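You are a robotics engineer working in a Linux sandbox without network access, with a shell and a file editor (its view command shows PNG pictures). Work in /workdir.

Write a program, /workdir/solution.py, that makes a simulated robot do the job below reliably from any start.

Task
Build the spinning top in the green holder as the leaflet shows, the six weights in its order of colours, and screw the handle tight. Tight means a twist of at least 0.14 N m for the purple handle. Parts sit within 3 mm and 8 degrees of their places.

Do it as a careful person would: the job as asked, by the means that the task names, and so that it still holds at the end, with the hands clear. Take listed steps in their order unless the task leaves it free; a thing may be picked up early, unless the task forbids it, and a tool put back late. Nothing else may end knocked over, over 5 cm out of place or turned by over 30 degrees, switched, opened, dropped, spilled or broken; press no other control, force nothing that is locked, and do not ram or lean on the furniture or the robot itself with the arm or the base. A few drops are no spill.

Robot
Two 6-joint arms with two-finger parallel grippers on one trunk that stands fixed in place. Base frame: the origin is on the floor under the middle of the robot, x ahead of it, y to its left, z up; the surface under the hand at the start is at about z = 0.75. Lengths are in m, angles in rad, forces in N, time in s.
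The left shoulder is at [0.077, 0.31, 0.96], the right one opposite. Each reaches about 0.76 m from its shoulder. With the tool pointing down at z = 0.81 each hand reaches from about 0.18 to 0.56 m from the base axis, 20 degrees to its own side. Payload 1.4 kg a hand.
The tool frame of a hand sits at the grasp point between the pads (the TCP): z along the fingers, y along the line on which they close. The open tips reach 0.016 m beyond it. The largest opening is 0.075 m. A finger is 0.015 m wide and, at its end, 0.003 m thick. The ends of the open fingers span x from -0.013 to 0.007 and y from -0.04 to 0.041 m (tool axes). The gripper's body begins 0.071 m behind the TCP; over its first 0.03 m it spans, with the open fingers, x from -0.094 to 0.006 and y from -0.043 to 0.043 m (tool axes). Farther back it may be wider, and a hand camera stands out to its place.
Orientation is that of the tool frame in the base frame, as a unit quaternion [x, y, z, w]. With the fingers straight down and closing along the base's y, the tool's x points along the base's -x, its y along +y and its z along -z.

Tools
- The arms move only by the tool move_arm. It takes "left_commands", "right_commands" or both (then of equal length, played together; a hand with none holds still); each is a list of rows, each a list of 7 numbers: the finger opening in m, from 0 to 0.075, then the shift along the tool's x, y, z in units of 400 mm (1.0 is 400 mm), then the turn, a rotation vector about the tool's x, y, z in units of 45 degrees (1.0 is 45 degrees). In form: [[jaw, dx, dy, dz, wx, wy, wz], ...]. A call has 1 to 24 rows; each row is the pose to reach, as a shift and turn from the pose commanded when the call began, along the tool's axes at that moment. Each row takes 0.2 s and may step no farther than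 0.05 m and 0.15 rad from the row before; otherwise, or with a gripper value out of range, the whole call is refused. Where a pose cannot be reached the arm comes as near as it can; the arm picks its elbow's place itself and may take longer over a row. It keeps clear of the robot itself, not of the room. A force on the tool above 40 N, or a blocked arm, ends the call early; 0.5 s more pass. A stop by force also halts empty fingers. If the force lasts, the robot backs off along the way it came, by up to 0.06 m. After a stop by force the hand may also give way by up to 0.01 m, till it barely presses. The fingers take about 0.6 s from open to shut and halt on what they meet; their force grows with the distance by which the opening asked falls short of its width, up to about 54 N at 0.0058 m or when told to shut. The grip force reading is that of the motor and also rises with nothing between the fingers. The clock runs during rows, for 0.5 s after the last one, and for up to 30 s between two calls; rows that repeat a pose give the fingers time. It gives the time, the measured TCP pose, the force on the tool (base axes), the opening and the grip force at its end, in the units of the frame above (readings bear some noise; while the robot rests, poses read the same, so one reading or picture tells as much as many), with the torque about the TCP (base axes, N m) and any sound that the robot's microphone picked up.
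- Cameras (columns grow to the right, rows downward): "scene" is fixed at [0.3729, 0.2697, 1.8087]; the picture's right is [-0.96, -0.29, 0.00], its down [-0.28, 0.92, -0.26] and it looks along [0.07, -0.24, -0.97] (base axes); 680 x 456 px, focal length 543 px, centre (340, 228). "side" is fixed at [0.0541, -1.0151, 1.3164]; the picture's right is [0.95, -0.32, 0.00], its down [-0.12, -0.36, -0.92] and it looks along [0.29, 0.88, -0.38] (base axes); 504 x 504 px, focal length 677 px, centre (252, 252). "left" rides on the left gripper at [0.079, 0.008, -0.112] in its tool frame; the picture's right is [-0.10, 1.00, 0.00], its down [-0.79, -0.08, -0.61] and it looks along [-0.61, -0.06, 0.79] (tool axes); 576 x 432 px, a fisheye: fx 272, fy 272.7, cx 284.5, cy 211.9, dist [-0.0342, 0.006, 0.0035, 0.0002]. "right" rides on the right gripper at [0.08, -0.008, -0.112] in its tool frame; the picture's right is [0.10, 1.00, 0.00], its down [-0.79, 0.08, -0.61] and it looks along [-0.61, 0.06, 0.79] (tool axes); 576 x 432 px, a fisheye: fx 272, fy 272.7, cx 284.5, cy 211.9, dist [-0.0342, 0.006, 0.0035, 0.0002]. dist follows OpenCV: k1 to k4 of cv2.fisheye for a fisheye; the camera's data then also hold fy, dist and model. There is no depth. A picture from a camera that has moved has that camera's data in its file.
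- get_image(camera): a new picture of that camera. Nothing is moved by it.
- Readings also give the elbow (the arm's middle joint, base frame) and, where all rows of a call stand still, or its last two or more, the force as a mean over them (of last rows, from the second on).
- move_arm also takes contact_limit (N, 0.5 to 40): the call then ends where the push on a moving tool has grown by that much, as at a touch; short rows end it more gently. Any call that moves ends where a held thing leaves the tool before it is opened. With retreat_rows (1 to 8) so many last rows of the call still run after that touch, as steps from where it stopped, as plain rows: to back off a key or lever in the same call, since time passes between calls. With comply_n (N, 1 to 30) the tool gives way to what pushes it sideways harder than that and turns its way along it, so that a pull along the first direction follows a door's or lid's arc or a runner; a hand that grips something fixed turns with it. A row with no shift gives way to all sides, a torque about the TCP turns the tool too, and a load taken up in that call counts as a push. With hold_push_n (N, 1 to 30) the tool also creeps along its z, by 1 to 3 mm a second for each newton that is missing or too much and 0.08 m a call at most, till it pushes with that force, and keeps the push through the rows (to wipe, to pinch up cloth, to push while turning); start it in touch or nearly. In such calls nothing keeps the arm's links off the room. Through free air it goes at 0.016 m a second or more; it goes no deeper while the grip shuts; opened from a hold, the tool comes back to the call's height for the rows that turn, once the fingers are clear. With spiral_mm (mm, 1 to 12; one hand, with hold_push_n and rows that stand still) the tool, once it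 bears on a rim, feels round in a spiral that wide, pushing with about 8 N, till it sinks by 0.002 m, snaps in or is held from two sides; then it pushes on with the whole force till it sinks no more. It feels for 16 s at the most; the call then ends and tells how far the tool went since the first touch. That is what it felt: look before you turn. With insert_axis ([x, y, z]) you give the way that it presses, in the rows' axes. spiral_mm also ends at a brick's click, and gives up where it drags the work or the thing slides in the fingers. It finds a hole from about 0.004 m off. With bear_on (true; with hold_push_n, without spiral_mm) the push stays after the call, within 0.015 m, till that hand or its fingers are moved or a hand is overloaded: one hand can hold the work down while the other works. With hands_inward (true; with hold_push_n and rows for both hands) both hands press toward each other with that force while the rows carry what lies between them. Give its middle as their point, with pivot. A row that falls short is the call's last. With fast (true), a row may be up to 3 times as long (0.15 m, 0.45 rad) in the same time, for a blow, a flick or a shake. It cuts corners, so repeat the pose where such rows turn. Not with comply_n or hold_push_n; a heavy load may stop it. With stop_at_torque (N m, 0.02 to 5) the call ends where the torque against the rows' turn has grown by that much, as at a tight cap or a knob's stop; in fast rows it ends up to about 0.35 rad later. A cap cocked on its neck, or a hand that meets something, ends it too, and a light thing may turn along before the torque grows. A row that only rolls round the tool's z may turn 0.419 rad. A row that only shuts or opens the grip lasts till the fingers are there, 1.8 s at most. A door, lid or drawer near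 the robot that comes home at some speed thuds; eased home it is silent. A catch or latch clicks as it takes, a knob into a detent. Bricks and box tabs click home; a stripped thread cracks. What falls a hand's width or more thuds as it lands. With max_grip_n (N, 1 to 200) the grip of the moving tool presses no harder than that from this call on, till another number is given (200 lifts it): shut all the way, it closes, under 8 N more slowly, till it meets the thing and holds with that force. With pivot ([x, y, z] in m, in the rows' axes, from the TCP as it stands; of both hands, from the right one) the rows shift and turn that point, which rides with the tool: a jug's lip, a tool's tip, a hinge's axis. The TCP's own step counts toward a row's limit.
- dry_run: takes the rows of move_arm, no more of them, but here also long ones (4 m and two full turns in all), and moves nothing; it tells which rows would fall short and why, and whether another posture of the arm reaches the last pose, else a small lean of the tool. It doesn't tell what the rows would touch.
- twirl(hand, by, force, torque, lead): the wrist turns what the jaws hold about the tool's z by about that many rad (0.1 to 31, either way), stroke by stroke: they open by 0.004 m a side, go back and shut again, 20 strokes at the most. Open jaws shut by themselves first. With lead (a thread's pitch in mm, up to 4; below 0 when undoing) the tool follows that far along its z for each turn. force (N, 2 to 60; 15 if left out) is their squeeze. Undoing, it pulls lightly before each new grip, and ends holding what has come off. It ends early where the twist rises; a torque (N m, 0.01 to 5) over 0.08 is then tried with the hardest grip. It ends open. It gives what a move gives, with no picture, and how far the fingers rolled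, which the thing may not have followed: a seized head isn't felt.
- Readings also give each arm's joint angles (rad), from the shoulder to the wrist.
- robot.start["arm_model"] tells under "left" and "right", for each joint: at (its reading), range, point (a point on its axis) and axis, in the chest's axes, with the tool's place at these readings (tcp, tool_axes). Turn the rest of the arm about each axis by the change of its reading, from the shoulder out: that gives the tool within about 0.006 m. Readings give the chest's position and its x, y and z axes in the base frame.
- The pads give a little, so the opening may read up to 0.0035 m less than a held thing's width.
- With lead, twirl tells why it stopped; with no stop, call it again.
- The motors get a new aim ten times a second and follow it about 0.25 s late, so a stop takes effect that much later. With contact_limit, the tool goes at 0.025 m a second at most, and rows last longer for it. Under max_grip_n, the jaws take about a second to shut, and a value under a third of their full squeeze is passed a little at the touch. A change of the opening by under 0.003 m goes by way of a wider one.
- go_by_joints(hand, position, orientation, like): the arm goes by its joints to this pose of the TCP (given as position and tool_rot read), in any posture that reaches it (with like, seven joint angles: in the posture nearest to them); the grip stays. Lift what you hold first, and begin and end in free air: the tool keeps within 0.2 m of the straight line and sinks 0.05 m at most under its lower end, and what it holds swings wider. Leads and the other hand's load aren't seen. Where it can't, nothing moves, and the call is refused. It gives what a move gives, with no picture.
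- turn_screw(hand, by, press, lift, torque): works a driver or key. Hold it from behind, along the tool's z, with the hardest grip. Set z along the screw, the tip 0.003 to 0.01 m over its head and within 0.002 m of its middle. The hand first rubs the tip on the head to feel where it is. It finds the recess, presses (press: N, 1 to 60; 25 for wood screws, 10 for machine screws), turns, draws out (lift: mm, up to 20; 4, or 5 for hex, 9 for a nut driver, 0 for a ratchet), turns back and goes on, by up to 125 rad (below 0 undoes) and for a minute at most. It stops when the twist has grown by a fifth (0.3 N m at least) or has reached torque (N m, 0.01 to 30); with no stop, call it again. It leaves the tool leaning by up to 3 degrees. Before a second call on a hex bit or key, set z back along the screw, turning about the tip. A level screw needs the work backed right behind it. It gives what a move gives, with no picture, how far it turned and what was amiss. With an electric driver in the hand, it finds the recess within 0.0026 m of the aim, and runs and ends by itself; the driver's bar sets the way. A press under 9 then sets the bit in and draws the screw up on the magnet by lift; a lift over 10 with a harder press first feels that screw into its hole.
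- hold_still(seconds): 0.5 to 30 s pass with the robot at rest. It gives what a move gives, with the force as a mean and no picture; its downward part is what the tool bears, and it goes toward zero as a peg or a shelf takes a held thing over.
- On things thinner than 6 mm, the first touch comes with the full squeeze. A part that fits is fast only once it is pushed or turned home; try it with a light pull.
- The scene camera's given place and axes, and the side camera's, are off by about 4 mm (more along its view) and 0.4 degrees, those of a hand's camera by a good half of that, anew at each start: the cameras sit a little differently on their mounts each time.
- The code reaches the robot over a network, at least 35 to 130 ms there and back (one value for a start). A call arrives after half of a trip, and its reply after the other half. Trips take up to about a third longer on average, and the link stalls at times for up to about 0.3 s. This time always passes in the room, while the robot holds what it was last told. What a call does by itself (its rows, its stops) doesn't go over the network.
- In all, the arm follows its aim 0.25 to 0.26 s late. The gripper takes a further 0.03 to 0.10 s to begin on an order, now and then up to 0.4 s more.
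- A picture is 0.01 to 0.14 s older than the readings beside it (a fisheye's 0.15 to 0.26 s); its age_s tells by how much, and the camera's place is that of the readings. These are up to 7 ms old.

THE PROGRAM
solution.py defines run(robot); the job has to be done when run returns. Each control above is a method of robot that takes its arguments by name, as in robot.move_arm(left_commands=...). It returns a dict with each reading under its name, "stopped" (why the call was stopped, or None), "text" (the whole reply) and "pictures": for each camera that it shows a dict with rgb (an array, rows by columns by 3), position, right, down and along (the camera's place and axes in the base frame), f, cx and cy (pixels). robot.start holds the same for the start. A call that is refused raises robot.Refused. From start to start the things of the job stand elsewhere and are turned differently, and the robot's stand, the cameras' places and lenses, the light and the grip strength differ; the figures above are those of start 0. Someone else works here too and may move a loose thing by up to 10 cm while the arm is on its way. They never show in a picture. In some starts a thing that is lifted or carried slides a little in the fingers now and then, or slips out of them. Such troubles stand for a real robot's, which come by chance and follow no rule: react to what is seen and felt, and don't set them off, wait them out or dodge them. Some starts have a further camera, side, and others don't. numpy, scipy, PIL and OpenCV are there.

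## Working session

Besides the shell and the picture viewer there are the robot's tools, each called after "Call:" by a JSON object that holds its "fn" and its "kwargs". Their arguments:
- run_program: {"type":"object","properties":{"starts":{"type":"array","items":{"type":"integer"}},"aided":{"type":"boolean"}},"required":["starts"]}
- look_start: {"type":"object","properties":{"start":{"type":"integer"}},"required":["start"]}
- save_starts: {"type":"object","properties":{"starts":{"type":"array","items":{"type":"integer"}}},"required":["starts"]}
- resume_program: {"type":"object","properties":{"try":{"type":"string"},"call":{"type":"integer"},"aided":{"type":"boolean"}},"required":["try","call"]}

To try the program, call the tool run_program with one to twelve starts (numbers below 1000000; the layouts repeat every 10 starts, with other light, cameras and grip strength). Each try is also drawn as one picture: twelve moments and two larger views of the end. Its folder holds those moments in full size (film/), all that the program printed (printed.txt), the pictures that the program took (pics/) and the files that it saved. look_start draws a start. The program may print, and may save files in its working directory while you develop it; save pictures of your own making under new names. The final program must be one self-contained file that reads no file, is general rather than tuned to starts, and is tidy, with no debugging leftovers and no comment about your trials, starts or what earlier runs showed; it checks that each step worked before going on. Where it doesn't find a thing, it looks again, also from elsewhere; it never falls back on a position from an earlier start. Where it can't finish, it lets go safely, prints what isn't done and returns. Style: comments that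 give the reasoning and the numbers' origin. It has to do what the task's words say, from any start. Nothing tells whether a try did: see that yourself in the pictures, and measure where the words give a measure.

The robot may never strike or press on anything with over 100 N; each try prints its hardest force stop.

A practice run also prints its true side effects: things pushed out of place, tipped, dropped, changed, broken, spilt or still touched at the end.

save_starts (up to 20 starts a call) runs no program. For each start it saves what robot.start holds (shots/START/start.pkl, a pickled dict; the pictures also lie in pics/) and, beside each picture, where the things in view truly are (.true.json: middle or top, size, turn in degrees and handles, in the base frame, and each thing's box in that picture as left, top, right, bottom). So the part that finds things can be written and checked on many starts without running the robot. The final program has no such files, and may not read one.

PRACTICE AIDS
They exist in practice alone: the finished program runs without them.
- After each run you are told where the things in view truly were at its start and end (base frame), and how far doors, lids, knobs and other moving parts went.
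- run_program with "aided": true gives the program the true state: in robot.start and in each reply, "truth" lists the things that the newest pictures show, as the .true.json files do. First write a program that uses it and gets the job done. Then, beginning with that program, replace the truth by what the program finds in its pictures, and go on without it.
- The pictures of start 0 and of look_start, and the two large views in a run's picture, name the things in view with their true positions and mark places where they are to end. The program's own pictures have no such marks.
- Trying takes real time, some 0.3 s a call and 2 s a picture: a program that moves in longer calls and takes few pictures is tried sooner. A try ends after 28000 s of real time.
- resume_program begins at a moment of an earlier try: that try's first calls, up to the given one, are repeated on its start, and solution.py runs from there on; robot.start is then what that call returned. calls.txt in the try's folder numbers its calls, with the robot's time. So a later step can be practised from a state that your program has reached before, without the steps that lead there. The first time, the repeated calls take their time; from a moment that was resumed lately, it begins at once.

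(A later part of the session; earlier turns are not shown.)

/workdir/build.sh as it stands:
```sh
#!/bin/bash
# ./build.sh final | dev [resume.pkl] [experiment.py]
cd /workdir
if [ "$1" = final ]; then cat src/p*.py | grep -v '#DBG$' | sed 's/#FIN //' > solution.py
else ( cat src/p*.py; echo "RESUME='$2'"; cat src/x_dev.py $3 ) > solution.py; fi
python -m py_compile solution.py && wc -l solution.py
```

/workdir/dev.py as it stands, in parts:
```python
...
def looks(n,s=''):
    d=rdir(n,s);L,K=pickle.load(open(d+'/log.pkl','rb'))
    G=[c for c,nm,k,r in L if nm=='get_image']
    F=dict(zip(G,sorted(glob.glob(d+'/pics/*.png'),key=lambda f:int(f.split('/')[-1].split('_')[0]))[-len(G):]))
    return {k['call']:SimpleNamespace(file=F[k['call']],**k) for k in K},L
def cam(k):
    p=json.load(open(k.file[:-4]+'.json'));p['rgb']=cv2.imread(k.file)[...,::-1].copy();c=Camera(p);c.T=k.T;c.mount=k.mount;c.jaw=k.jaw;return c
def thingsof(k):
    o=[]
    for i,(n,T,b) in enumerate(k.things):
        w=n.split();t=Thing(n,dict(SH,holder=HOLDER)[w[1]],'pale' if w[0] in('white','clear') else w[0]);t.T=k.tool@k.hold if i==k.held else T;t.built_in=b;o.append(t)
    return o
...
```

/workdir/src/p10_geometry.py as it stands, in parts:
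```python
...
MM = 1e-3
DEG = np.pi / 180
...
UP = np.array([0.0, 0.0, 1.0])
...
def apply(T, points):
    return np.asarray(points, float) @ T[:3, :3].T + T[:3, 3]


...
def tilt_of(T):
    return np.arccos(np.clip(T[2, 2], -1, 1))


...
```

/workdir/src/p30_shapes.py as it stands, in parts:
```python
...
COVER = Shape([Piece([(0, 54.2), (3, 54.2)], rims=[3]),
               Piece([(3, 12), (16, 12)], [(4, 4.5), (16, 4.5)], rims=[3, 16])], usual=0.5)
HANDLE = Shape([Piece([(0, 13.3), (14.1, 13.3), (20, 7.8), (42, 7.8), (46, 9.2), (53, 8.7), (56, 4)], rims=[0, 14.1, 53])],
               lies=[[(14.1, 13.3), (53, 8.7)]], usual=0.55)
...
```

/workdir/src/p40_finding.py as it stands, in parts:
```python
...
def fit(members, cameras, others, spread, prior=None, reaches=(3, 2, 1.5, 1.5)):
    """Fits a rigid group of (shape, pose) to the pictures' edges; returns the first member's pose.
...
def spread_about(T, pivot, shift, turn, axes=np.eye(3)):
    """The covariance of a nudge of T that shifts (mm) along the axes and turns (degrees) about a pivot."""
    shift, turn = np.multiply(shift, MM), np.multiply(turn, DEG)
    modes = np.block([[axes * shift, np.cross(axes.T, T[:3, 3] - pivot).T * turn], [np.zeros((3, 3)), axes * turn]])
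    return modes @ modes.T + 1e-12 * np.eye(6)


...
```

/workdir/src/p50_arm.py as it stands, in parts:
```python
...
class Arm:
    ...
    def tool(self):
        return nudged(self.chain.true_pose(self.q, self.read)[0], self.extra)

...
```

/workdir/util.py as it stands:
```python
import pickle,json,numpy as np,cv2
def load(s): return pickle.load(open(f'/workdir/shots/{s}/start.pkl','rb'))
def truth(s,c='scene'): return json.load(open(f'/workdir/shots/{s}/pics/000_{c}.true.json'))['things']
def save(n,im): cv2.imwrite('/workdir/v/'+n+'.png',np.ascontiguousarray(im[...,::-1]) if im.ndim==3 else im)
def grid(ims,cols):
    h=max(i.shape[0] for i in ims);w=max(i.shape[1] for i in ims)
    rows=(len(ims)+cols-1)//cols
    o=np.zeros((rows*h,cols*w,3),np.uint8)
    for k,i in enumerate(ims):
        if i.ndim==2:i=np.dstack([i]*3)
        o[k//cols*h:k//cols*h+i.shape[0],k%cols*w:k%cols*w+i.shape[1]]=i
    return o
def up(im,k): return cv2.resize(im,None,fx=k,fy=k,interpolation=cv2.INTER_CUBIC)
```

View /workdir/runs/027_start115/film.png

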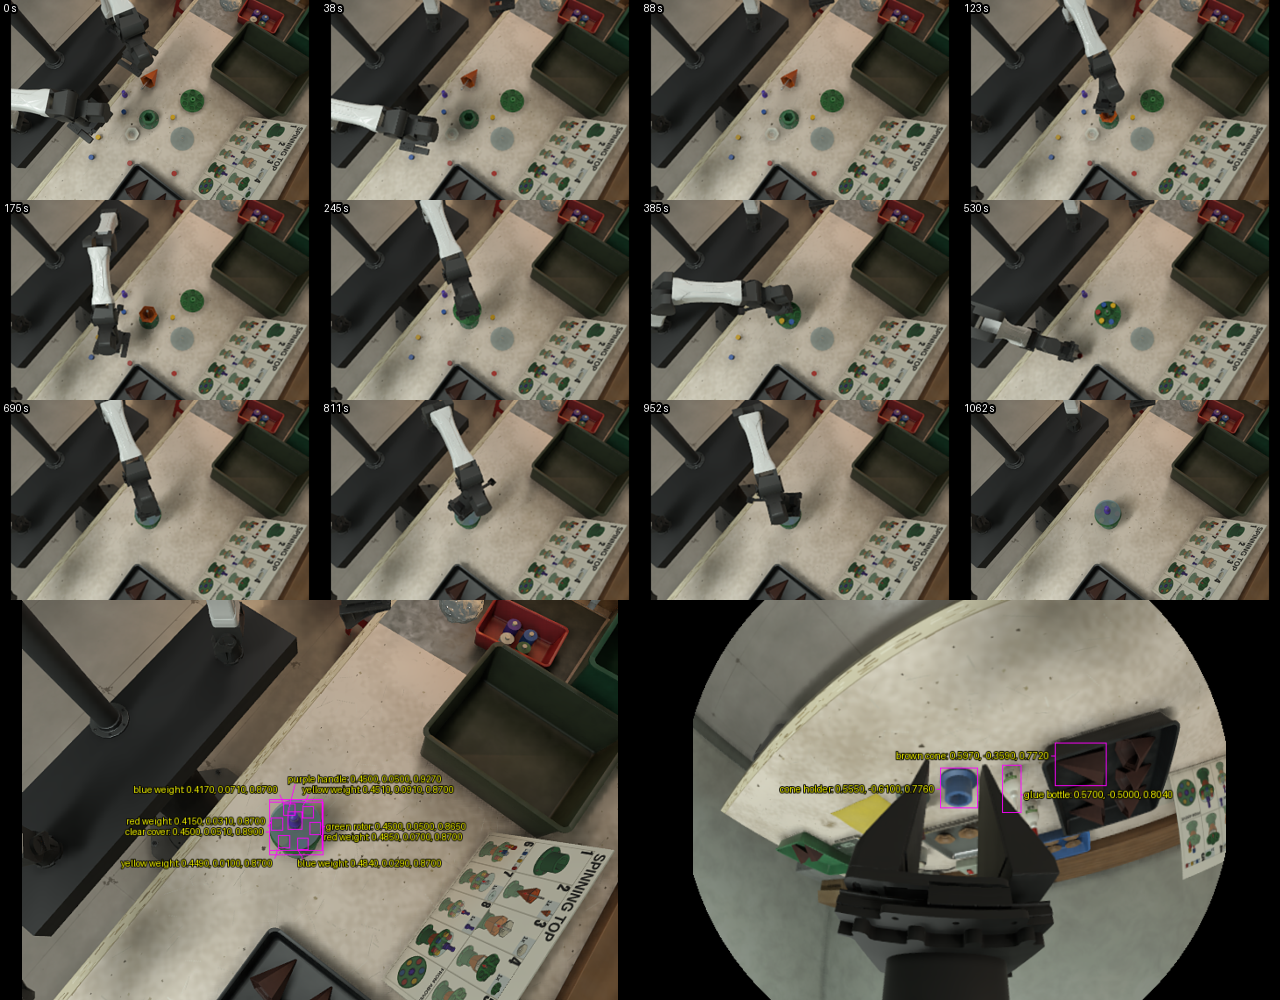

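```bash
cd /workdir; cp solution.py solution_027.py; python - <<'E'
import cv2,glob,numpy as np
a=cv2.imread('/workdir/runs/025_start105/pics/239_right.png')[90:320,255:560]
a=cv2.resize(cv2.rotate(a,cv2.ROTATE_180),None,fx=3,fy=3,interpolation=cv2.INTER_CUBIC)
F=sorted(glob.glob('/workdir/runs/027_start115/pics/*.png'),key=lambda f:int(f.split('/')[-1].split('_')[0]))
b=cv2.rotate(cv2.imread(F[-1]),cv2.ROTATE_180)[200:430,190:390]
b=cv2.resize(b,None,fx=3,fy=3,interpolation=cv2.INTER_CUBIC)
cv2.imwrite('/workdir/v/c.png',np.clip(np.hstack([a,b])*1.4,0,255).astype(np.uint8))
E
```

```text
(no output)
```

View /workdir/v/c.png

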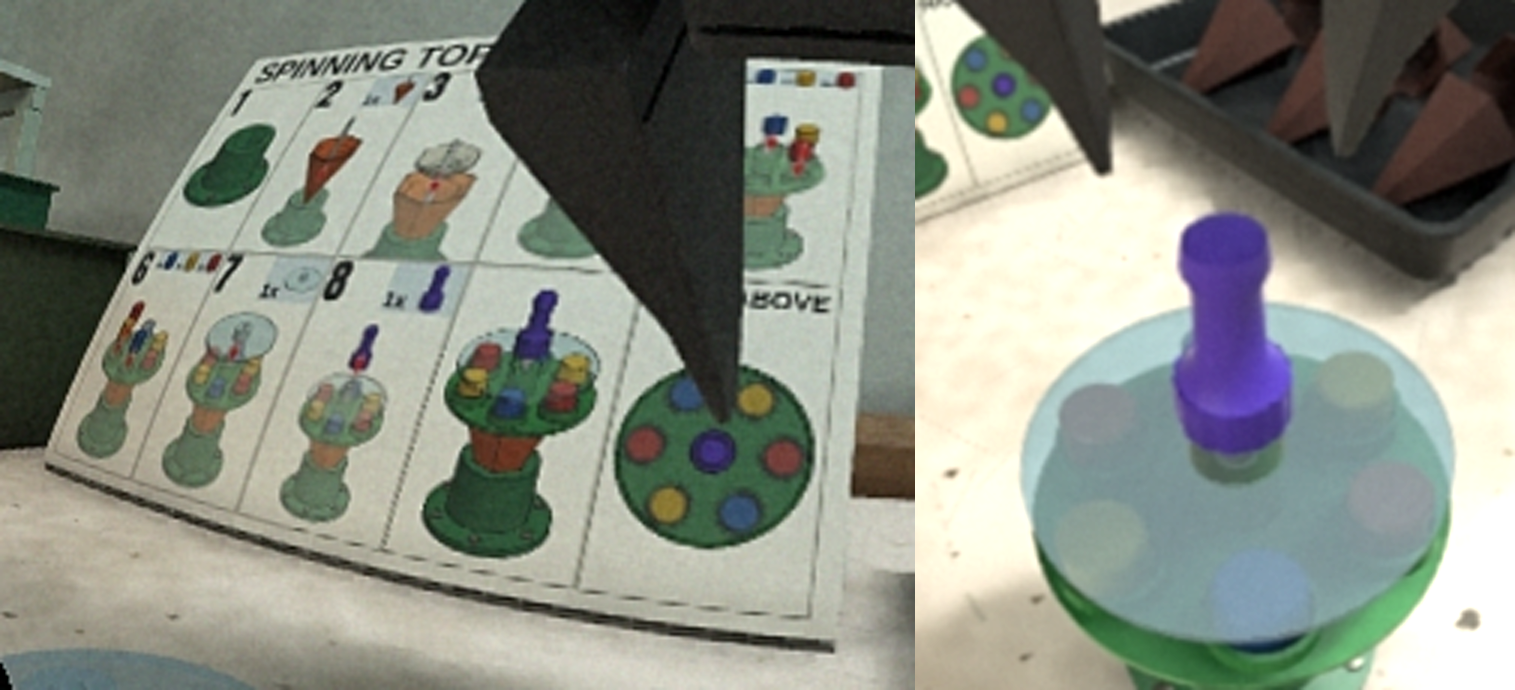

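Call:
{"fn": "run_program", "kwargs": {"starts": [4716,23857,90128,331459,7005,58243,612372,845661]}}

```text
start 4716: the program ran to its end; ended at 1101 s after 763 calls; force stops 0; side effects: none; picture: runs/028_start4716/film.png
truly, at the start (base frame, m): orange cone middle [0.269, 0.136, 0.777], turned 51.0 degrees; white ring middle [0.391, 0.34, 0.758], turned 110.0 degrees; green rotor middle [0.595, 0.298, 0.766], turned 148.0 degrees; red weight middle [0.464, -0.078, 0.761], turned -12.0 degrees; yellow weight middle [0.569, 0.03, 0.761], turned 81.0 degrees; blue weight middle [0.525, -0.127, 0.761], turned 49.0 degrees; red weight middle [0.653, -0.027, 0.761], turned -47.0 degrees; yellow weight middle [0.337, 0.199, 0.761], turned 133.0 degrees; blue weight middle [0.51, -0.054, 0.761], turned 166.0 degrees; clear cover middle [0.636, 0.136, 0.758], turned -50.0 degrees; purple handle middle [0.418, 0.017, 0.778], turned 111.0 degrees
truly, at the end (base frame, m): orange cone middle [0.46, 0.106, 0.834], turned 73.0 degrees; white ring middle [0.46, 0.106, 0.847], turned 73.0 degrees; green rotor middle [0.46, 0.107, 0.865], turned 132.0 degrees; red weight middle [0.447, 0.069, 0.87], turned -2.0 degrees; yellow weight middle [0.486, 0.078, 0.87], turned 86.0 degrees; blue weight middle [0.421, 0.099, 0.87], turned 72.0 degrees; red weight middle [0.472, 0.145, 0.87], turned -40.0 degrees; yellow weight middle [0.433, 0.136, 0.87], turned 124.0 degrees; blue weight middle [0.499, 0.115, 0.87], turned 179.0 degrees; clear cover middle [0.46, 0.106, 0.89], turned -55.0 degrees; purple handle middle [0.459, 0.107, 0.927], turned 87.0 degrees; olive crate middle [0.325, 0.651, 0.815], turned -48.0 degrees; leaflet middle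 [0.714, 0.47, 0.883], turned -52.0 degrees

start 23857: the program ran to its end; ended at 920 s after 614 calls; force stops 0; side effects: none; picture: runs/028_start23857/film.png
truly, at the start (base frame, m): orange cone middle [0.336, 0.206, 0.777], turned 6.0 degrees; white ring middle [0.446, 0.249, 0.758], turned 4.0 degrees; green rotor middle [0.62, 0.109, 0.766], turned -59.0 degrees; red weight middle [0.4, -0.108, 0.761], turned 3.0 degrees; yellow weight middle [0.466, -0.08, 0.761], turned -84.0 degrees; blue weight middle [0.437, -0.194, 0.761], turned -161.0 degrees; red weight middle [0.42, -0.242, 0.761], turned 84.0 degrees; yellow weight middle [0.354, 0.065, 0.761], turned -145.0 degrees; blue weight middle [0.351, -0.145, 0.761], turned 10.0 degrees; clear cover middle [0.58, -0.045, 0.758], turned -11.0 degrees; purple handle middle [0.505, 0.163, 0.778], turned -127.0 degrees; brown cone middle [0.6, -0.211, 0.772], turned -10.0 degrees; brown cone middle [0.597, -0.359, 0.772], turned 174.0 degrees; brown cone middle [0.7, -0.211, 0.772], turned -2.0 degrees
truly, at the end (base frame, m): orange cone middle [0.45, 0.05, 0.834], turned 28.0 degrees; white ring middle [0.45, 0.05, 0.847], turned -32.0 degrees; green rotor middle [0.45, 0.05, 0.865], turned -91.0 degrees; red weight middle [0.415, 0.031, 0.87], turned 15.0 degrees; yellow weight middle [0.449, 0.011, 0.87], turned -76.0 degrees; blue weight middle [0.417, 0.071, 0.87], turned -131.0 degrees; red weight middle [0.486, 0.069, 0.87], turned 115.0 degrees; yellow weight middle [0.451, 0.089, 0.87], turned -153.0 degrees; blue weight middle [0.484, 0.029, 0.87], turned 52.0 degrees; clear cover middle [0.45, 0.05, 0.89], turned 3.0 degrees; purple handle middle [0.45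, 0.05, 0.927], turned -144.0 degrees; glue bottle middle [0.57, -0.5, 0.804], turned -80.0 degrees; cone holder middle [0.555, -0.61, 0.776], turned -90.0 degrees; brown cone middle [0.597, -0.359, 0.772], turned 174.0 degrees; brown cone middle [0.6, -0.211, 0.772], turned -10.0 degrees

start 90128: the program ran to its end; ended at 1036 s after 678 calls; force stops 0; side effects: none; picture: runs/028_start90128/film.png
truly, at the start (base frame, m): orange cone middle [0.233, 0.101, 0.777], turned 51.0 degrees; white ring middle [0.262, 0.253, 0.758], turned 38.0 degrees; green rotor middle [0.506, 0.256, 0.766], turned 128.0 degrees; red weight middle [0.453, -0.036, 0.761], turned 59.0 degrees; yellow weight middle [0.593, -0.113, 0.761], turned 114.0 degrees; blue weight middle [0.505, 0.02, 0.761], turned 87.0 degrees; red weight middle [0.712, 0.132, 0.761], turned -118.0 degrees; yellow weight middle [0.5, -0.108, 0.761], turned 126.0 degrees; blue weight middle [0.535, -0.147, 0.761], turned 154.0 degrees; clear cover middle [0.571, 0.102, 0.758], turned -46.0 degrees; purple handle middle [0.327, 0.001, 0.778], turned -72.0 degrees; leaflet middle [0.675, 0.393, 0.883], turned -41.0 degrees; olive crate middle [0.29, 0.615, 0.815], turned -48.0 degrees
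truly, at the end (base frame, m): orange cone middle [0.424, 0.071, 0.834], turned 73.0 degrees; white ring middle [0.424, 0.071, 0.847], turned 13.0 degrees; green rotor middle [0.424, 0.071, 0.865], turned 72.0 degrees; red weight middle [0.386, 0.063, 0.87], turned 34.0 degrees; yellow weight middle [0.412, 0.034, 0.87], turned 135.0 degrees; blue weight middle [0.451, 0.042, 0.87], turned 103.0 degrees; red weight middle [0.464, 0.079, 0.87], turned -116.0 degrees; yellow weight middle [0.437, 0.109, 0.87], turned 132.0 degrees; blue weight middle [0.398, 0.101, 0.87], turned 163.0 degrees; clear cover middle [0.424, 0.071, 0.89], turned -52.0 degrees; purple handle middle [0.424, 0.071, 0.927], turned -49.0 degrees; olive crate middle [0.29, 0.615, 0.815], turned -48.0 degrees; leaflet middle [0.675, 0.393, 0.883], turned -41.0 degrees

start 331459: the program ran to its end; ended at 922 s after 609 calls; force stops 0; side effects: none; picture: runs/028_start331459/film.png
truly, at the start (base frame, m): orange cone middle [0.269, 0.066, 0.777], turned 51.0 degrees; white ring middle [0.359, -0.129, 0.758], turned -170.0 degrees; green rotor middle [0.399, 0.202, 0.766], turned -107.0 degrees; red weight middle [0.551, -0.099, 0.761], turned 51.0 degrees; yellow weight middle [0.478, -0.11, 0.761], turned -76.0 degrees; blue weight middle [0.539, -0.171, 0.761], turned -135.0 degrees; red weight middle [0.636, -0.081, 0.761], turned -144.0 degrees; yellow weight middle [0.528, 0.287, 0.761], turned 90.0 degrees; blue weight middle [0.58, -0.211, 0.761], turned -159.0 degrees; clear cover middle [0.608, 0.081, 0.758], turned 65.0 degrees; purple handle middle [0.505, 0.133, 0.778], turned -115.0 degrees; olive crate middle [0.325, 0.58, 0.815], turned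 -48.0 degrees
truly, at the end (base frame, m): orange cone middle [0.46, 0.035, 0.834], turned 133.0 degrees; white ring middle [0.46, 0.035, 0.847], turned -167.0 degrees; green rotor middle [0.46, 0.035, 0.865], turned -107.0 degrees; red weight middle [0.448, -0.002, 0.87], turned 64.0 degrees; yellow weight middle [0.434, 0.064, 0.87], turned -59.0 degrees; blue weight middle [0.421, 0.027, 0.87], turned -111.0 degrees; red weight middle [0.473, 0.073, 0.87], turned -105.0 degrees; yellow weight middle [0.487, 0.007, 0.87], turned 75.0 degrees; blue weight middle [0.5, 0.044, 0.87], turned -132.0 degrees; clear cover middle [0.46, 0.036, 0.89], turned 50.0 degrees; purple handle middle [0.46, 0.036, 0.927], turned -51.0 degrees; olive crate middle [0.325, 0.58, 0.815], turned -48.0 degrees

start 7005: the program ran to its end; ended at 962 s after 618 calls; force stops 0; side effects: none; picture: runs/028_start7005/film.png
truly, at the start (base frame, m): orange cone middle [0.336, 0.206, 0.777], turned 6.0 degrees; white ring middle [0.43, -0.052, 0.758], turned -22.0 degrees; green rotor middle [0.562, 0.244, 0.766], turned -119.0 degrees; red weight middle [0.502, -0.158, 0.761], turned 84.0 degrees; yellow weight middle [0.316, -0.154, 0.761], turned -54.0 degrees; blue weight middle [0.335, 0.007, 0.761], turned 8.0 degrees; red weight middle [0.683, -0.079, 0.761], turned 55.0 degrees; yellow weight middle [0.535, 0.121, 0.761], turned 65.0 degrees; blue weight middle [0.349, -0.238, 0.761], turned 154.0 degrees; clear cover middle [0.626, 0.068, 0.758], turned -93.0 degrees; purple handle middle [0.284, 0.076, 0.778], turned 25.0 degrees; brown cone middle [0.6, -0.211, 0.772], turned -10.0 degrees; brown cone middle [0.597, -0.359, 0.772], turned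 174.0 degrees
truly, at the end (base frame, m): orange cone middle [0.45, 0.05, 0.834], turned 29.0 degrees; white ring middle [0.45, 0.05, 0.847], turned -31.0 degrees; green rotor middle [0.45, 0.05, 0.865], turned -153.0 degrees; red weight middle [0.414, 0.032, 0.87], turned 106.0 degrees; yellow weight middle [0.447, 0.01, 0.87], turned -49.0 degrees; blue weight middle [0.417, 0.071, 0.87], turned 34.0 degrees; red weight middle [0.485, 0.068, 0.87], turned 68.0 degrees; yellow weight middle [0.452, 0.089, 0.87], turned 79.0 degrees; blue weight middle [0.482, 0.028, 0.87], turned -164.0 degrees; clear cover middle [0.45, 0.05, 0.89], turned -99.0 degrees; purple handle middle [0.45, 0.05, 0.927], turned 36.0 degrees; glue bottle middle [0.57, -0.5, 0.804], turned -80.0 degrees; cone holder middle [0.555, -0.61, 0.776], turned -90.0 degrees; brown cone middle [0.597, -0.359, 0.772], turned 174.0 degrees

start 58243: the program ran to its end; ended at 925 s after 626 calls; force stops 0; side effects: none; picture: runs/028_start58243/film.png
truly, at the start (base frame, m): orange cone middle [0.233, 0.101, 0.777], turned 51.0 degrees; white ring middle [0.387, -0.065, 0.758], turned 22.0 degrees; green rotor middle [0.514, 0.284, 0.766], turned 21.0 degrees; red weight middle [0.547, -0.081, 0.761], turned -101.0 degrees; yellow weight middle [0.579, -0.152, 0.761], turned 122.0 degrees; blue weight middle [0.441, 0.201, 0.761], turned -59.0 degrees; red weight middle [0.661, -0.156, 0.761], turned 127.0 degrees; yellow weight middle [0.505, -0.048, 0.761], turned -52.0 degrees; blue weight middle [0.533, 0.011, 0.761], turned -146.0 degrees; clear cover middle [0.603, 0.123, 0.758], turned -27.0 degrees; purple handle middle [0.315, 0.204, 0.778], turned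 30.0 degrees
truly, at the end (base frame, m): orange cone middle [0.424, 0.071, 0.834], turned 73.0 degrees; white ring middle [0.424, 0.071, 0.847], turned 13.0 degrees; green rotor middle [0.425, 0.071, 0.865], turned 13.0 degrees; red weight middle [0.413, 0.033, 0.87], turned -85.0 degrees; yellow weight middle [0.398, 0.1, 0.87], turned 134.0 degrees; blue weight middle [0.386, 0.062, 0.87], turned -84.0 degrees; red weight middle [0.437, 0.109, 0.87], turned -173.0 degrees; yellow weight middle [0.452, 0.042, 0.87], turned -43.0 degrees; blue weight middle [0.464, 0.08, 0.87], turned -155.0 degrees; clear cover middle [0.425, 0.071, 0.89], turned -44.0 degrees; purple handle middle [0.424, 0.071, 0.927], turned 16.0 degrees; olive crate middle [0.29, 0.615, 0.815], turned -48.0 degrees

start 612372: the program ran to its end; ended at 998 s after 667 calls; force stops 0; side effects: none; picture: runs/028_start612372/film.png
truly, at the start (base frame, m): orange cone middle [0.386, 0.156, 0.777], turned 6.0 degrees; white ring middle [0.489, 0.216, 0.758], turned -67.0 degrees; green rotor middle [0.63, 0.156, 0.766], turned 143.0 degrees; red weight middle [0.385, -0.131, 0.761], turned 7.0 degrees; yellow weight middle [0.464, -0.198, 0.761], turned 13.0 degrees; blue weight middle [0.319, 0.026, 0.761], turned 153.0 degrees; red weight middle [0.417, -0.221, 0.761], turned -106.0 degrees; yellow weight middle [0.577, -0.139, 0.761], turned -82.0 degrees; blue weight middle [0.36, -0.23, 0.761], turned 94.0 degrees; clear cover middle [0.676, -0.035, 0.758], turned -82.0 degrees; purple handle middle [0.56, -0.062, 0.778], turned 119.0 degrees; brown cone middle [0.65, -0.261, 0.772], turned -10.0 degrees
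truly, at the end (base frame, m): orange cone middle [0.5, 0.0, 0.834], turned 29.0 degrees; white ring middle [0.5, 0.0, 0.847], turned -91.0 degrees; green rotor middle [0.5, 0.0, 0.865], turned 149.0 degrees; red weight middle [0.501, 0.04, 0.87], turned 27.0 degrees; yellow weight middle [0.466, 0.02, 0.87], turned 35.0 degrees; blue weight middle [0.535, 0.019, 0.87], turned 149.0 degrees; red weight middle [0.499, -0.04, 0.87], turned -92.0 degrees; yellow weight middle [0.534, -0.02, 0.87], turned -50.0 degrees; blue weight middle [0.465, -0.019, 0.87], turned 112.0 degrees; clear cover middle [0.5, 0.0, 0.89], turned -83.0 degrees; purple handle middle [0.5, 0.0, 0.927], turned 108.0 degrees; glue bottle middle [0.62, -0.55, 0.804], turned -80.0 degrees; brown cone middle [0.647, -0.409, 0.772], turned 174.0 degrees; cone holder middle [0.605, -0.66, 0.776], turned -90.0 degrees

start 845661: the program ran to its end; ended at 921 s after 599 calls; force stops 0; side effects: none; picture: runs/028_start845661/film.png
truly, at the start (base frame, m): orange cone middle [0.336, 0.106, 0.777], turned 6.0 degrees; white ring middle [0.467, 0.073, 0.758], turned 66.0 degrees; green rotor middle [0.597, 0.154, 0.766], turned 75.0 degrees; red weight middle [0.42, -0.156, 0.761], turned 106.0 degrees; yellow weight middle [0.568, -0.176, 0.761], turned 71.0 degrees; blue weight middle [0.436, -0.313, 0.761], turned -129.0 degrees; red weight middle [0.462, -0.209, 0.761], turned -166.0 degrees; yellow weight middle [0.56, -0.012, 0.761], turned -71.0 degrees; blue weight middle [0.411, -0.215, 0.761], turned 85.0 degrees; clear cover middle [0.665, -0.059, 0.758], turned 107.0 degrees; purple handle middle [0.362, -0.151, 0.778], turned -11.0 degrees; brown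 cone middle [0.6, -0.311, 0.772], turned -10.0 degrees
truly, at the end (base frame, m): orange cone middle [0.45, -0.05, 0.834], turned 28.0 degrees; white ring middle [0.45, -0.05, 0.847], turned 28.0 degrees; green rotor middle [0.45, -0.051, 0.865], turned 27.0 degrees; red weight middle [0.415, -0.068, 0.87], turned 73.0 degrees; yellow weight middle [0.453, -0.01, 0.87], turned 112.0 degrees; blue weight middle [0.417, -0.029, 0.87], turned -92.0 degrees; red weight middle [0.486, -0.033, 0.87], turned -169.0 degrees; yellow weight middle [0.448, -0.09, 0.87], turned -22.0 degrees; blue weight middle [0.483, -0.073, 0.87], turned 86.0 degrees; clear cover middle [0.45, -0.05, 0.89], turned 114.0 degrees; purple handle middle [0.45, -0.05, 0.927], turned -30.0 degrees; brown cone middle [0.597, -0.459, 0.772], turned 174.0 degrees; glue bottle middle [0.57, -0.6, 0.804], turned -80.0 degrees; brown cone middle [0.6, -0.311, 0.772], turned -10.0 degrees; cone holder middle [0.555, -0.71, 0.776], turned -90.0 degrees
```

```bash
cd /workdir; for d in runs/027_* runs/028_*; do echo -n "$(basename $d) calls $(wc -l < $d/calls.txt) scene: $(ls $d/pics | grep scene.png | tr '\n' ' ') printed: $(wc -c < $d/printed.txt)"; echo; done; head -3 runs/028_start4716/calls.txt | cut -c1-200; cmp solution.py runs/028_start4716/solution.py && cmp solution.py runs/027_start108/solution.py && echo same
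```

```text
027_start108 calls 672 scene: 000_scene.png 052_scene.png  printed: 0
027_start109 calls 608 scene: 000_scene.png 052_scene.png  printed: 0
027_start110 calls 656 scene: 000_scene.png 052_scene.png  printed: 0
027_start111 calls 580 scene: 000_scene.png 052_scene.png  printed: 0
027_start112 calls 637 scene: 000_scene.png 052_scene.png  printed: 0
027_start113 calls 603 scene: 000_scene.png 052_scene.png  printed: 0
027_start114 calls 641 scene: 000_scene.png 052_scene.png  printed: 0
027_start115 calls 665 scene: 000_scene.png 052_scene.png  printed: 0
028_start23857 calls 614 scene: 000_scene.png 052_scene.png  printed: 0
028_start331459 calls 609 scene: 000_scene.png 052_scene.png  printed: 0
028_start4716 calls 763 scene: 000_scene.png 052_scene.png  printed: 0
028_start58243 calls 626 scene: 000_scene.png 052_scene.png  printed: 0
028_start612372 calls 667 scene: 000_scene.png 052_scene.png  printed: 0
028_start7005 calls 618 scene: 000_scene.png 052_scene.png  printed: 0
028_start845661 calls 599 scene: 000_scene.png 052_scene.png  printed: 0
028_start90128 calls 678 scene: 000_scene.png 052_scene.png  printed: 0
1 2.4 s move_arm
2 4.6 s move_arm
3 5.7 s hold_still
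same
```

View /workdir/runs/028_start4716/film.png

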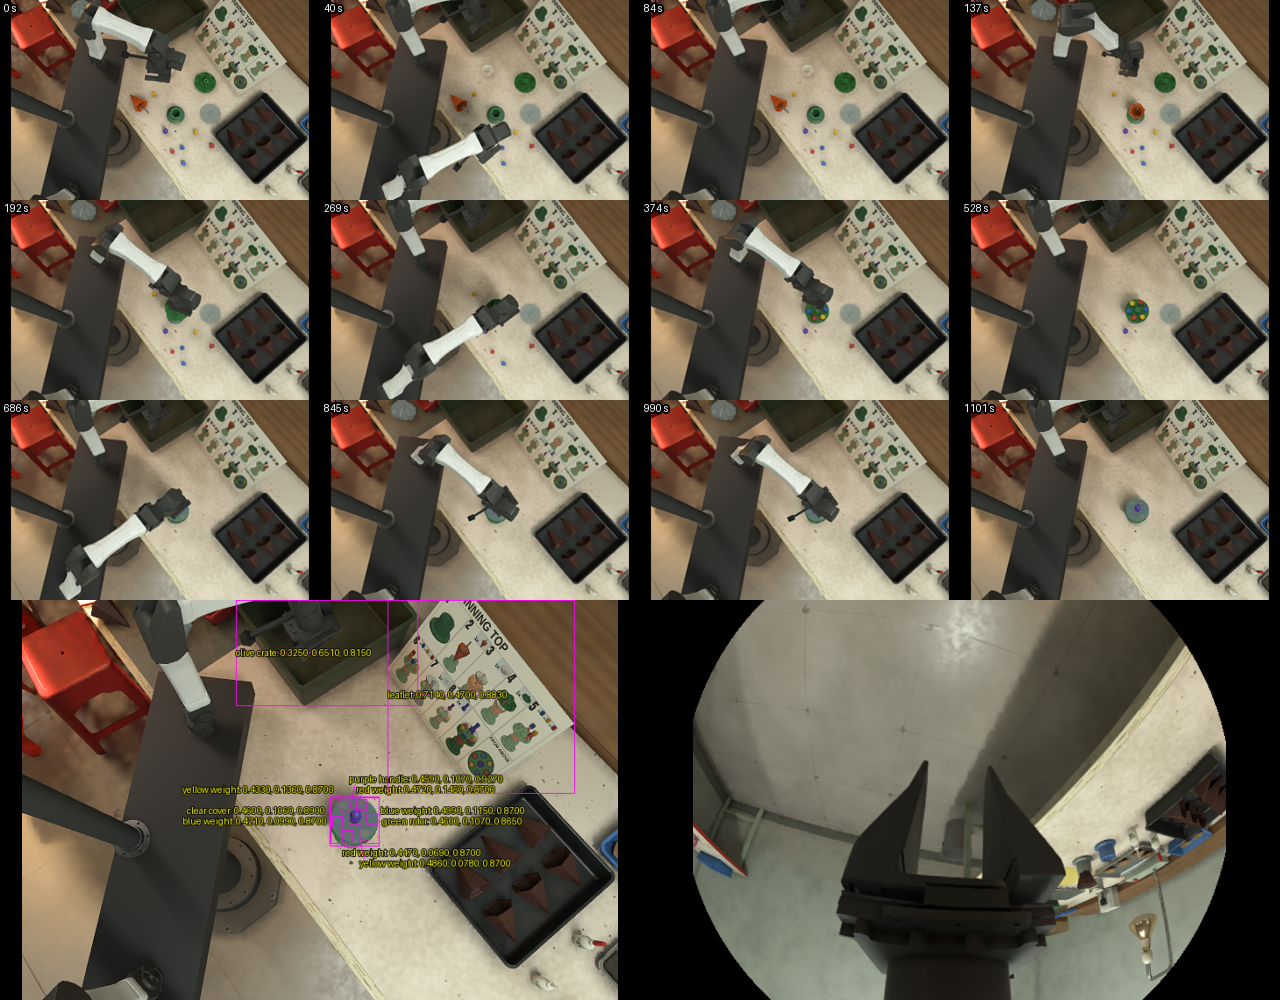

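```bash
cd /workdir && python - <<'E'
import cv2,glob,numpy as np
d='/workdir/runs/028_start4716'
F=sorted(glob.glob(d+'/pics/*.png'),key=lambda f:int(f.split('/')[-1].split('_')[0]))
G=[l.split() for l in open(d+'/calls.txt') if 'get_image' in l]
F=F[-len(G):]
sel=[(g,f) for g,f in zip(G,F) if float(g[1])>528]
print(len(sel))
ims=[]
for g,f in sel[:72]:
    a=cv2.rotate(cv2.imread(f),cv2.ROTATE_180)[200:400,215:365]
    a=np.clip(cv2.resize(a,(120,160),interpolation=cv2.INTER_AREA)*1.3,0,255).astype(np.uint8)
    cv2.putText(a,g[0]+f.split('_')[-1][0],(2,12),0,0.42,(0,255,255),1);ims.append(a)
while len(ims)%12: ims.append(ims[0]*0)
cv2.imwrite('/workdir/v/d.png',np.vstack([np.hstack(ims[i:i+12]) for i in range(0,len(ims),12)]))
E
```

```text
61
```

View /workdir/v/d.png

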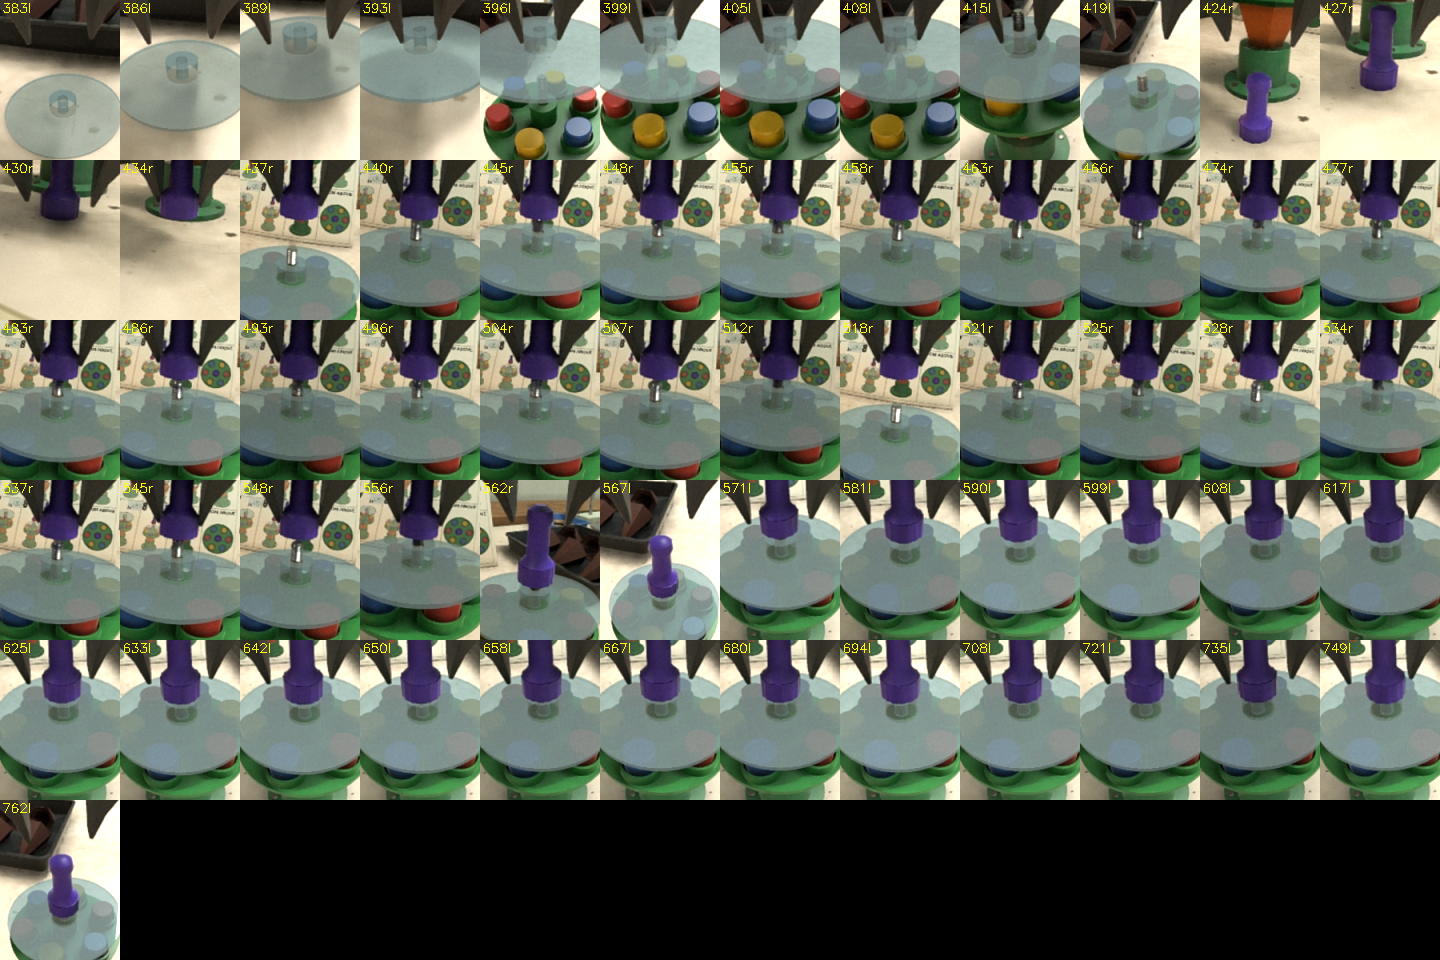

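```bash
cd /workdir; cp -r src src_bak_027; ./build.sh dev
```

```text
2085 solution.py
```

Call:
{"fn": "run_program", "kwargs": {"starts": [4716], "aided": true}}

```text
start 4716: the program ran to its end; ended at 975 s after 636 calls; force stops 0; side effects: none; picture: runs/029_start4716/film.png
truly, at the start (base frame, m): orange cone middle [0.269, 0.136, 0.777], turned 51.0 degrees; white ring middle [0.391, 0.34, 0.758], turned 110.0 degrees; green rotor middle [0.595, 0.298, 0.766], turned 148.0 degrees; red weight middle [0.464, -0.078, 0.761], turned -12.0 degrees; yellow weight middle [0.569, 0.03, 0.761], turned 81.0 degrees; blue weight middle [0.525, -0.127, 0.761], turned 49.0 degrees; red weight middle [0.653, -0.027, 0.761], turned -47.0 degrees; yellow weight middle [0.337, 0.199, 0.761], turned 133.0 degrees; blue weight middle [0.51, -0.054, 0.761], turned 166.0 degrees; clear cover middle [0.636, 0.136, 0.758], turned -50.0 degrees; purple handle middle [0.418, 0.017, 0.778], turned 111.0 degrees
truly, at the end (base frame, m): orange cone middle [0.46, 0.106, 0.834], turned 73.0 degrees; white ring middle [0.46, 0.106, 0.847], turned 73.0 degrees; green rotor middle [0.46, 0.106, 0.865], turned 132.0 degrees; red weight middle [0.448, 0.069, 0.87], turned 0.0 degrees; yellow weight middle [0.487, 0.077, 0.87], turned 86.0 degrees; blue weight middle [0.421, 0.099, 0.87], turned 74.0 degrees; red weight middle [0.473, 0.144, 0.87], turned -14.0 degrees; yellow weight middle [0.434, 0.136, 0.87], turned 127.0 degrees; blue weight middle [0.5, 0.115, 0.87], turned -179.0 degrees; clear cover middle [0.46, 0.107, 0.89], turned -55.0 degrees; purple handle middle [0.46, 0.107, 0.927], turned 88.0 degrees; olive crate middle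 [0.325, 0.651, 0.815], turned -48.0 degrees
calls 636 t 974.7 cpu 105 tight True
```

```bash
cd /workdir && n=$(grep -n "CHECKPOINT purple" runs/029_start4716/full.txt | cut -d: -f1); sed -n "$n,+42p" runs/029_start4716/full.txt | grep -v "route\|on table" | cut -c1-130; echo; for d in runs/02[23]_* ; do echo -n "$(basename $d): "; grep BLOCKED $d/full.txt | awk '{print $4}' | sort | uniq -c | tr '\n' ' '; grep "plan purple" $d/full.txt | tail -1 | cut -c20-90; done
```

```text
394~CHECKPOINT purple handle t=549 cpu=85 rss=303
394~ plan purple handle right inset 0 cost 2.0 lean 44 twist 24
399~   look right 22 [0.5 0.1 -0.1] [0.1 0.1 0.0] [0.9 0.9 -0.7]
402~   look right 24 [1.0 -0.4 0.2] [0.1 0.0 -0.0] [-0.2 0.3 1.2]
405~   look right 8 [0.0 0.8 0.2] [0.1 -0.0 0.1] [-1.2 -1.6 1.0]
405~   settle [1.8 -0.5 1.1] [-0.0 -0.3 -0.3]
406~   settle [0.7 -0.5 0.2] [-0.2 -0.2 -0.4]
410~   look right 21 [-0.1 0.5 -0.5] [0.0 -0.0 0.0] [-0.7 1.1 -2.2]
410~  in hand 0.61 [-0.5 1.0 -0.1 -0.2 -0.1 0.2] err(2.7 3.1 -0.3)z805 t0.3/0 21
413~   look right 12 [0.2 0.7 0.2] [0.2 0.0 0.2] [0.1 0.0 0.4]
413~  in hand 0.60 [0.2 -0.1 -0.0 0.0 0.1 -0.0] err(1.1 2.3 -0.2)z967 t0.3/0 12
413~  top 0.00 [-0.3 0.8 -0.1 0.0 0.0 -0.1] err(3.4 3.3 -1.0)z834 t0.2/0
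413~  top 0.41 [0.0 0.2 -0.1 0.1 -0.1 0.1] err(2.4 3.4 0.0)z865 t0.3/0
413~  top 0.00 [-0.0 -0.0 0.0 -0.1 0.0 0.0] err(3.4 3.4 -1.0)z834 t0.1/0
416~   look right 12 [-0.2 0.9 0.1] [0.2 -0.0 0.1] [-0.3 -0.3 1.3]
416~  in hand 0.60 [-0.1 0.0 -0.1 -0.0 -0.0 0.0] err(1.0 2.2 0.7)z943 t0.4/0 12
416~  top 0.00 [0.4 0.4 0.1 0.0 -0.2 0.1] err(3.6 3.7 -0.8)z834 t0.1/0
416~  top 0.49 [0.1 0.1 -0.0 0.2 -0.0 0.0] err(2.6 3.8 0.2)z865 t0.2/0
416~  top 0.00 [0.0 -0.0 -0.0 -0.1 -0.1 0.1] err(3.4 3.8 -0.8)z834 t0.2/0
416~   settle [0.2 0.5 -1.7] [-0.4 -0.2 -0.0]
417~   settle [0.2 0.9 -0.5] [-0.4 -0.2 -0.0]
418~   settle [0.5 0.3 0.8] [-0.4 -0.3 -0.0]
419~   settle [-1.0 -0.4 -0.7] [-0.6 -0.1 -0.1]
420~   settle [-0.2 -0.4 0.0] [-0.4 -0.2 0.0]
421~   lower lag 0.9 [-4.8 -3.8 1.8]
423~   look right 13 [-0.0 1.0 0.2] [0.1 -0.1 0.1] [-3.8 -3.3 0.8]
423~  in at [-0.3 -0.2 8.2] [-3.8 -3.3 0.8]
429~   look right 21 [-0.4 1.1 -0.4] [0.0 -0.0 0.1] [-3.6 -4.6 -1.9]
429~  top 0.54 [0.4 -0.6 0.1 0.0 0.2 0.0] err(0.7 3.2 -0.4)z890 t0.0/1
429~SEATED purple handle 0.58 [0.1 0.4 0.9 0.1 0.3 0.0] err(0.9 2.6 0.0)z934 t0.3/1
429~CHECKPOINT screw t=597 cpu=90 rss=303
434~   look left 20 [0.5 0.1 -0.3] [0.1 -0.0 0.1] [-1.0 1.5 -1.1]
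434~  top 0.67 [0.9 -0.1 0.1 -0.1 0.7 0.0] err(1.7 3.1 -0.3)z890 t0.7/1
438~   look left 24 [0.8 0.3 -0.1] [0.1 0.1 0.1] [-2.5 2.6 -0.5]
438~  top 0.67 [-0.0 0.1 0.1 -0.1 0.1 0.0] err(1.7 3.3 -0.2)z890 t0.8/1

022_start41: ndle right inset 0 cost 0.2 lean 24 twist 24
022_start42:       3 weight ndle right inset 0 cost 0.2 lean 30 twist 0
022_start44:       3 weight ndle right inset 0 cost 2.7 lean 51 twist 16
022_start45:      15 weight ndle left inset 0 cost 0.0 lean 24 twist -0
022_start46:       1 weight ndle right inset 0 cost 2.0 lean 44 twist 24
022_start48:       7 weight 023_start50: ndle right inset 0 cost 1.1 lean 40 twist -8
023_start51:       1 weight ndle right inset 0 cost 0.2 lean 24 twist 24
023_start52: ndle right inset 0 cost 0.2 lean 30 twist 0
023_start54:       1 handle ndle right inset 0 cost 2.8 lean 51 twist 16
023_start55: ndle left inset 0 cost 0.0 lean 24 twist -0
023_start57: ndle left inset 0 cost 0.3 lean 24 twist 0
023_start58: ndle left inset 0 cost 0.1 lean 24 twist -8
023_start59:       1 weight ndle left inset 0 cost 3.3 lean 44 twist -81
```

```bash
cd /workdir && python - <<'E'
import cv2,glob,numpy as np
d='/workdir/runs/028_start4716'
F=sorted(glob.glob(d+'/pics/*.png'),key=lambda f:int(f.split('/')[-1].split('_')[0]))
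G=[l.split() for l in open(d+'/calls.txt') if 'get_image' in l]
F=dict(zip([int(g[0]) for g in G],F[-len(G):]))
ims=[]
import json
for c in (445,455,463,474,483,493,504,512,525,534,545,556):
    a=cv2.rotate(cv2.imread(F[c]),cv2.ROTATE_180)[240:340,245:335]
    a=np.clip(cv2.resize(a,(234,260),interpolation=cv2.INTER_CUBIC)*1.4,0,255).astype(np.uint8)
    cv2.putText(a,str(c),(2,14),0,0.5,(0,255,255),1);ims.append(a)
for c in sorted(F):
    if 437<=c<=556: print(c,(np.array(json.load(open(F[c][:-4]+'.json'))['position'])*1000).round(1),end=' | ')
cv2.imwrite('/workdir/v/d.png',np.vstack([np.hstack(ims[i:i+6]) for i in range(0,len(ims),6)]))
E
cat > d_hrel.py <<'E'
from dev import *
for n in (22,23,29):
 for d in sorted(glob.glob(f'runs/{n:03d}_start*')):
  s=d.split('start')[-1];K,L=looks(n,s)
  ks=[k for k in K.values() if k.held is not None and 'handle' in k.things[k.held][0] and k.tool[2,3]>0.9]
  if len(ks)<3: continue
  k=ks[1];th=thingsof(k);D={t.name:t for t in th};tr={t['name']:t for t in k.truth}
  if 'clear cover' not in tr or 'purple handle' not in tr: continue
  al=np.cross(k.tool[:3,1],UP);ac=k.tool[:3,1];A=np.array([al,ac,UP])
  eh=apply(D['purple handle'].T,HANDLE.middle)-tr['purple handle']['centre']
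  es=apply(D['orange cone'].T,[0,0,0.1342])-tr['clear cover']['centre']
  cv=D['clear cover'];cm=cam(k)
  T=cv.T
  for _ in range(2): T=fit([(COVER,T)],[cm],[t for t in th if t is not cv],spread_about(T,apply(D['orange cone'].T,30*MM*UP),[.5,.5,.3],[1,1,1.5]),reaches=(4,3,2,1.5))
  ec=apply(T,COVER.middle)-tr['clear cover']['centre']
  ins=[l.split('in at')[1].split(']')[0] for l in open(d+'/full.txt') if 'in at' in l][-1]
  print(n,s,'lean %.0f'%(180-tilt_of(k.tool)/DEG),'seat-handle',(A@(es-eh)/MM).round(1),'cover only',(A@(ec-eh)/MM).round(1),'in at',ins)
E
echo; python d_hrel.py | cut -c1-150
```

```text
437 [369.7  -3.  987. ] | 440 [369.3  -1.3 965.1] | 445 [ 3.679e+02 -1.000e-01  9.559e+02] | 448 [ 3.674e+02 -9.000e-01  9.619e+02] | 455 [367.4   1.7 957.3] | 458 [367.6   2.1 964.2] | 463 [371.3   5.2 955.5] | 466 [369.3   2.3 962.2] | 474 [366.2  -1.8 954. ] | 477 [366.7  -2.2 962.3] | 483 [369.1   2.9 954.6] | 486 [3.674e+02 3.000e-01 9.615e+02] | 493 [3.697e+02 9.000e-01 9.532e+02] | 496 [366.9  -1.4 959.6] | 504 [371.1   2.8 953. ] | 507 [369.6   1.2 960.9] | 512 [364.4  -2.3 953.2] | 518 [367.7  -2.4 982.1] | 521 [367.8  -2.7 960. ] | 525 [ 3.71e+02 -7.00e-01  9.53e+02] | 528 [369.5  -2.5 961.4] | 534 [368.4  -2.8 953.1] | 537 [369.1  -2.  961.3] | 545 [373.    2.  952.6] | 548 [ 3.709e+02 -5.000e-01  9.619e+02] | 556 [367.8  -4.3 950.8] | 
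22 41 lean 25 seat-handle [-0.   0.3 -0.6] cover only [-0.8  0.3 -0.5] in at  [-0.3 -0.8 7.9
22 42 lean 30 seat-handle [ 0.9  0.3 -0.6] cover only [ 0.9  0.4 -0.7] in at  [0.1 -0.3 7.8
22 44 lean 51 seat-handle [0.3 0.1 0.1] cover only [-0.   0.4  0.2] in at  [-0.2 -0.6 8.0
22 45 lean 24 seat-handle [ 1.   0.7 -0.9] cover only [ 0.9  0.4 -0.9] in at  [0.2 0.3 8.4
22 46 lean 44 seat-handle [ 0.8  0.5 -0.7] cover only [ 0.4 -0.2 -0.6] in at  [-0.5 0.2 8.1
23 50 lean 39 seat-handle [ 1.5 -0.4 -0.6] cover only [ 1.1  0.1 -0.5] in at  [0.7 -0.5 8.3
23 51 lean 25 seat-handle [ 0.8 -0.8 -0.7] cover only [ 0.3 -0.3 -0.5] in at  [-1.8 -0.3 8.5
23 52 lean 30 seat-handle [ 2.1  0.1 -0.6] cover only [ 1.6  0.4 -0.6] in at  [-0.7 -0.5 8.8
23 54 lean 51 seat-handle [ 1.8  0.3 -1.2] cover only [ 0.9  0.7 -0.7] in at  [-1.2 0.2 7.9
23 55 lean 24 seat-handle [ 1.   0.1 -0.1] cover only [ 0.5 -0.2 -0.1] in at  [0.2 -0.0 8.3
23 57 lean 24 seat-handle [ 0.5 -1.1 -0.7] cover only [ 0.4 -0.2 -0.6] in at  [-1.0 0.5 8.3
23 58 lean 25 seat-handle [ 1.1  0.6 -0.5] cover only [ 1.   0.5 -0.3] in at  [0.6 0.4 8.4
23 59 lean 44 seat-handle [ 2.2  1.4 -0.9] cover only [ 1.4  0.9 -0.8] in at  [0.2 -0.1 8.3
29 4716 lean 44 seat-handle [ 1.9 -0.2 -1.3] cover only [ 1.1 -0.3 -0.8] in at  [-0.3 -0.2 8.2
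```

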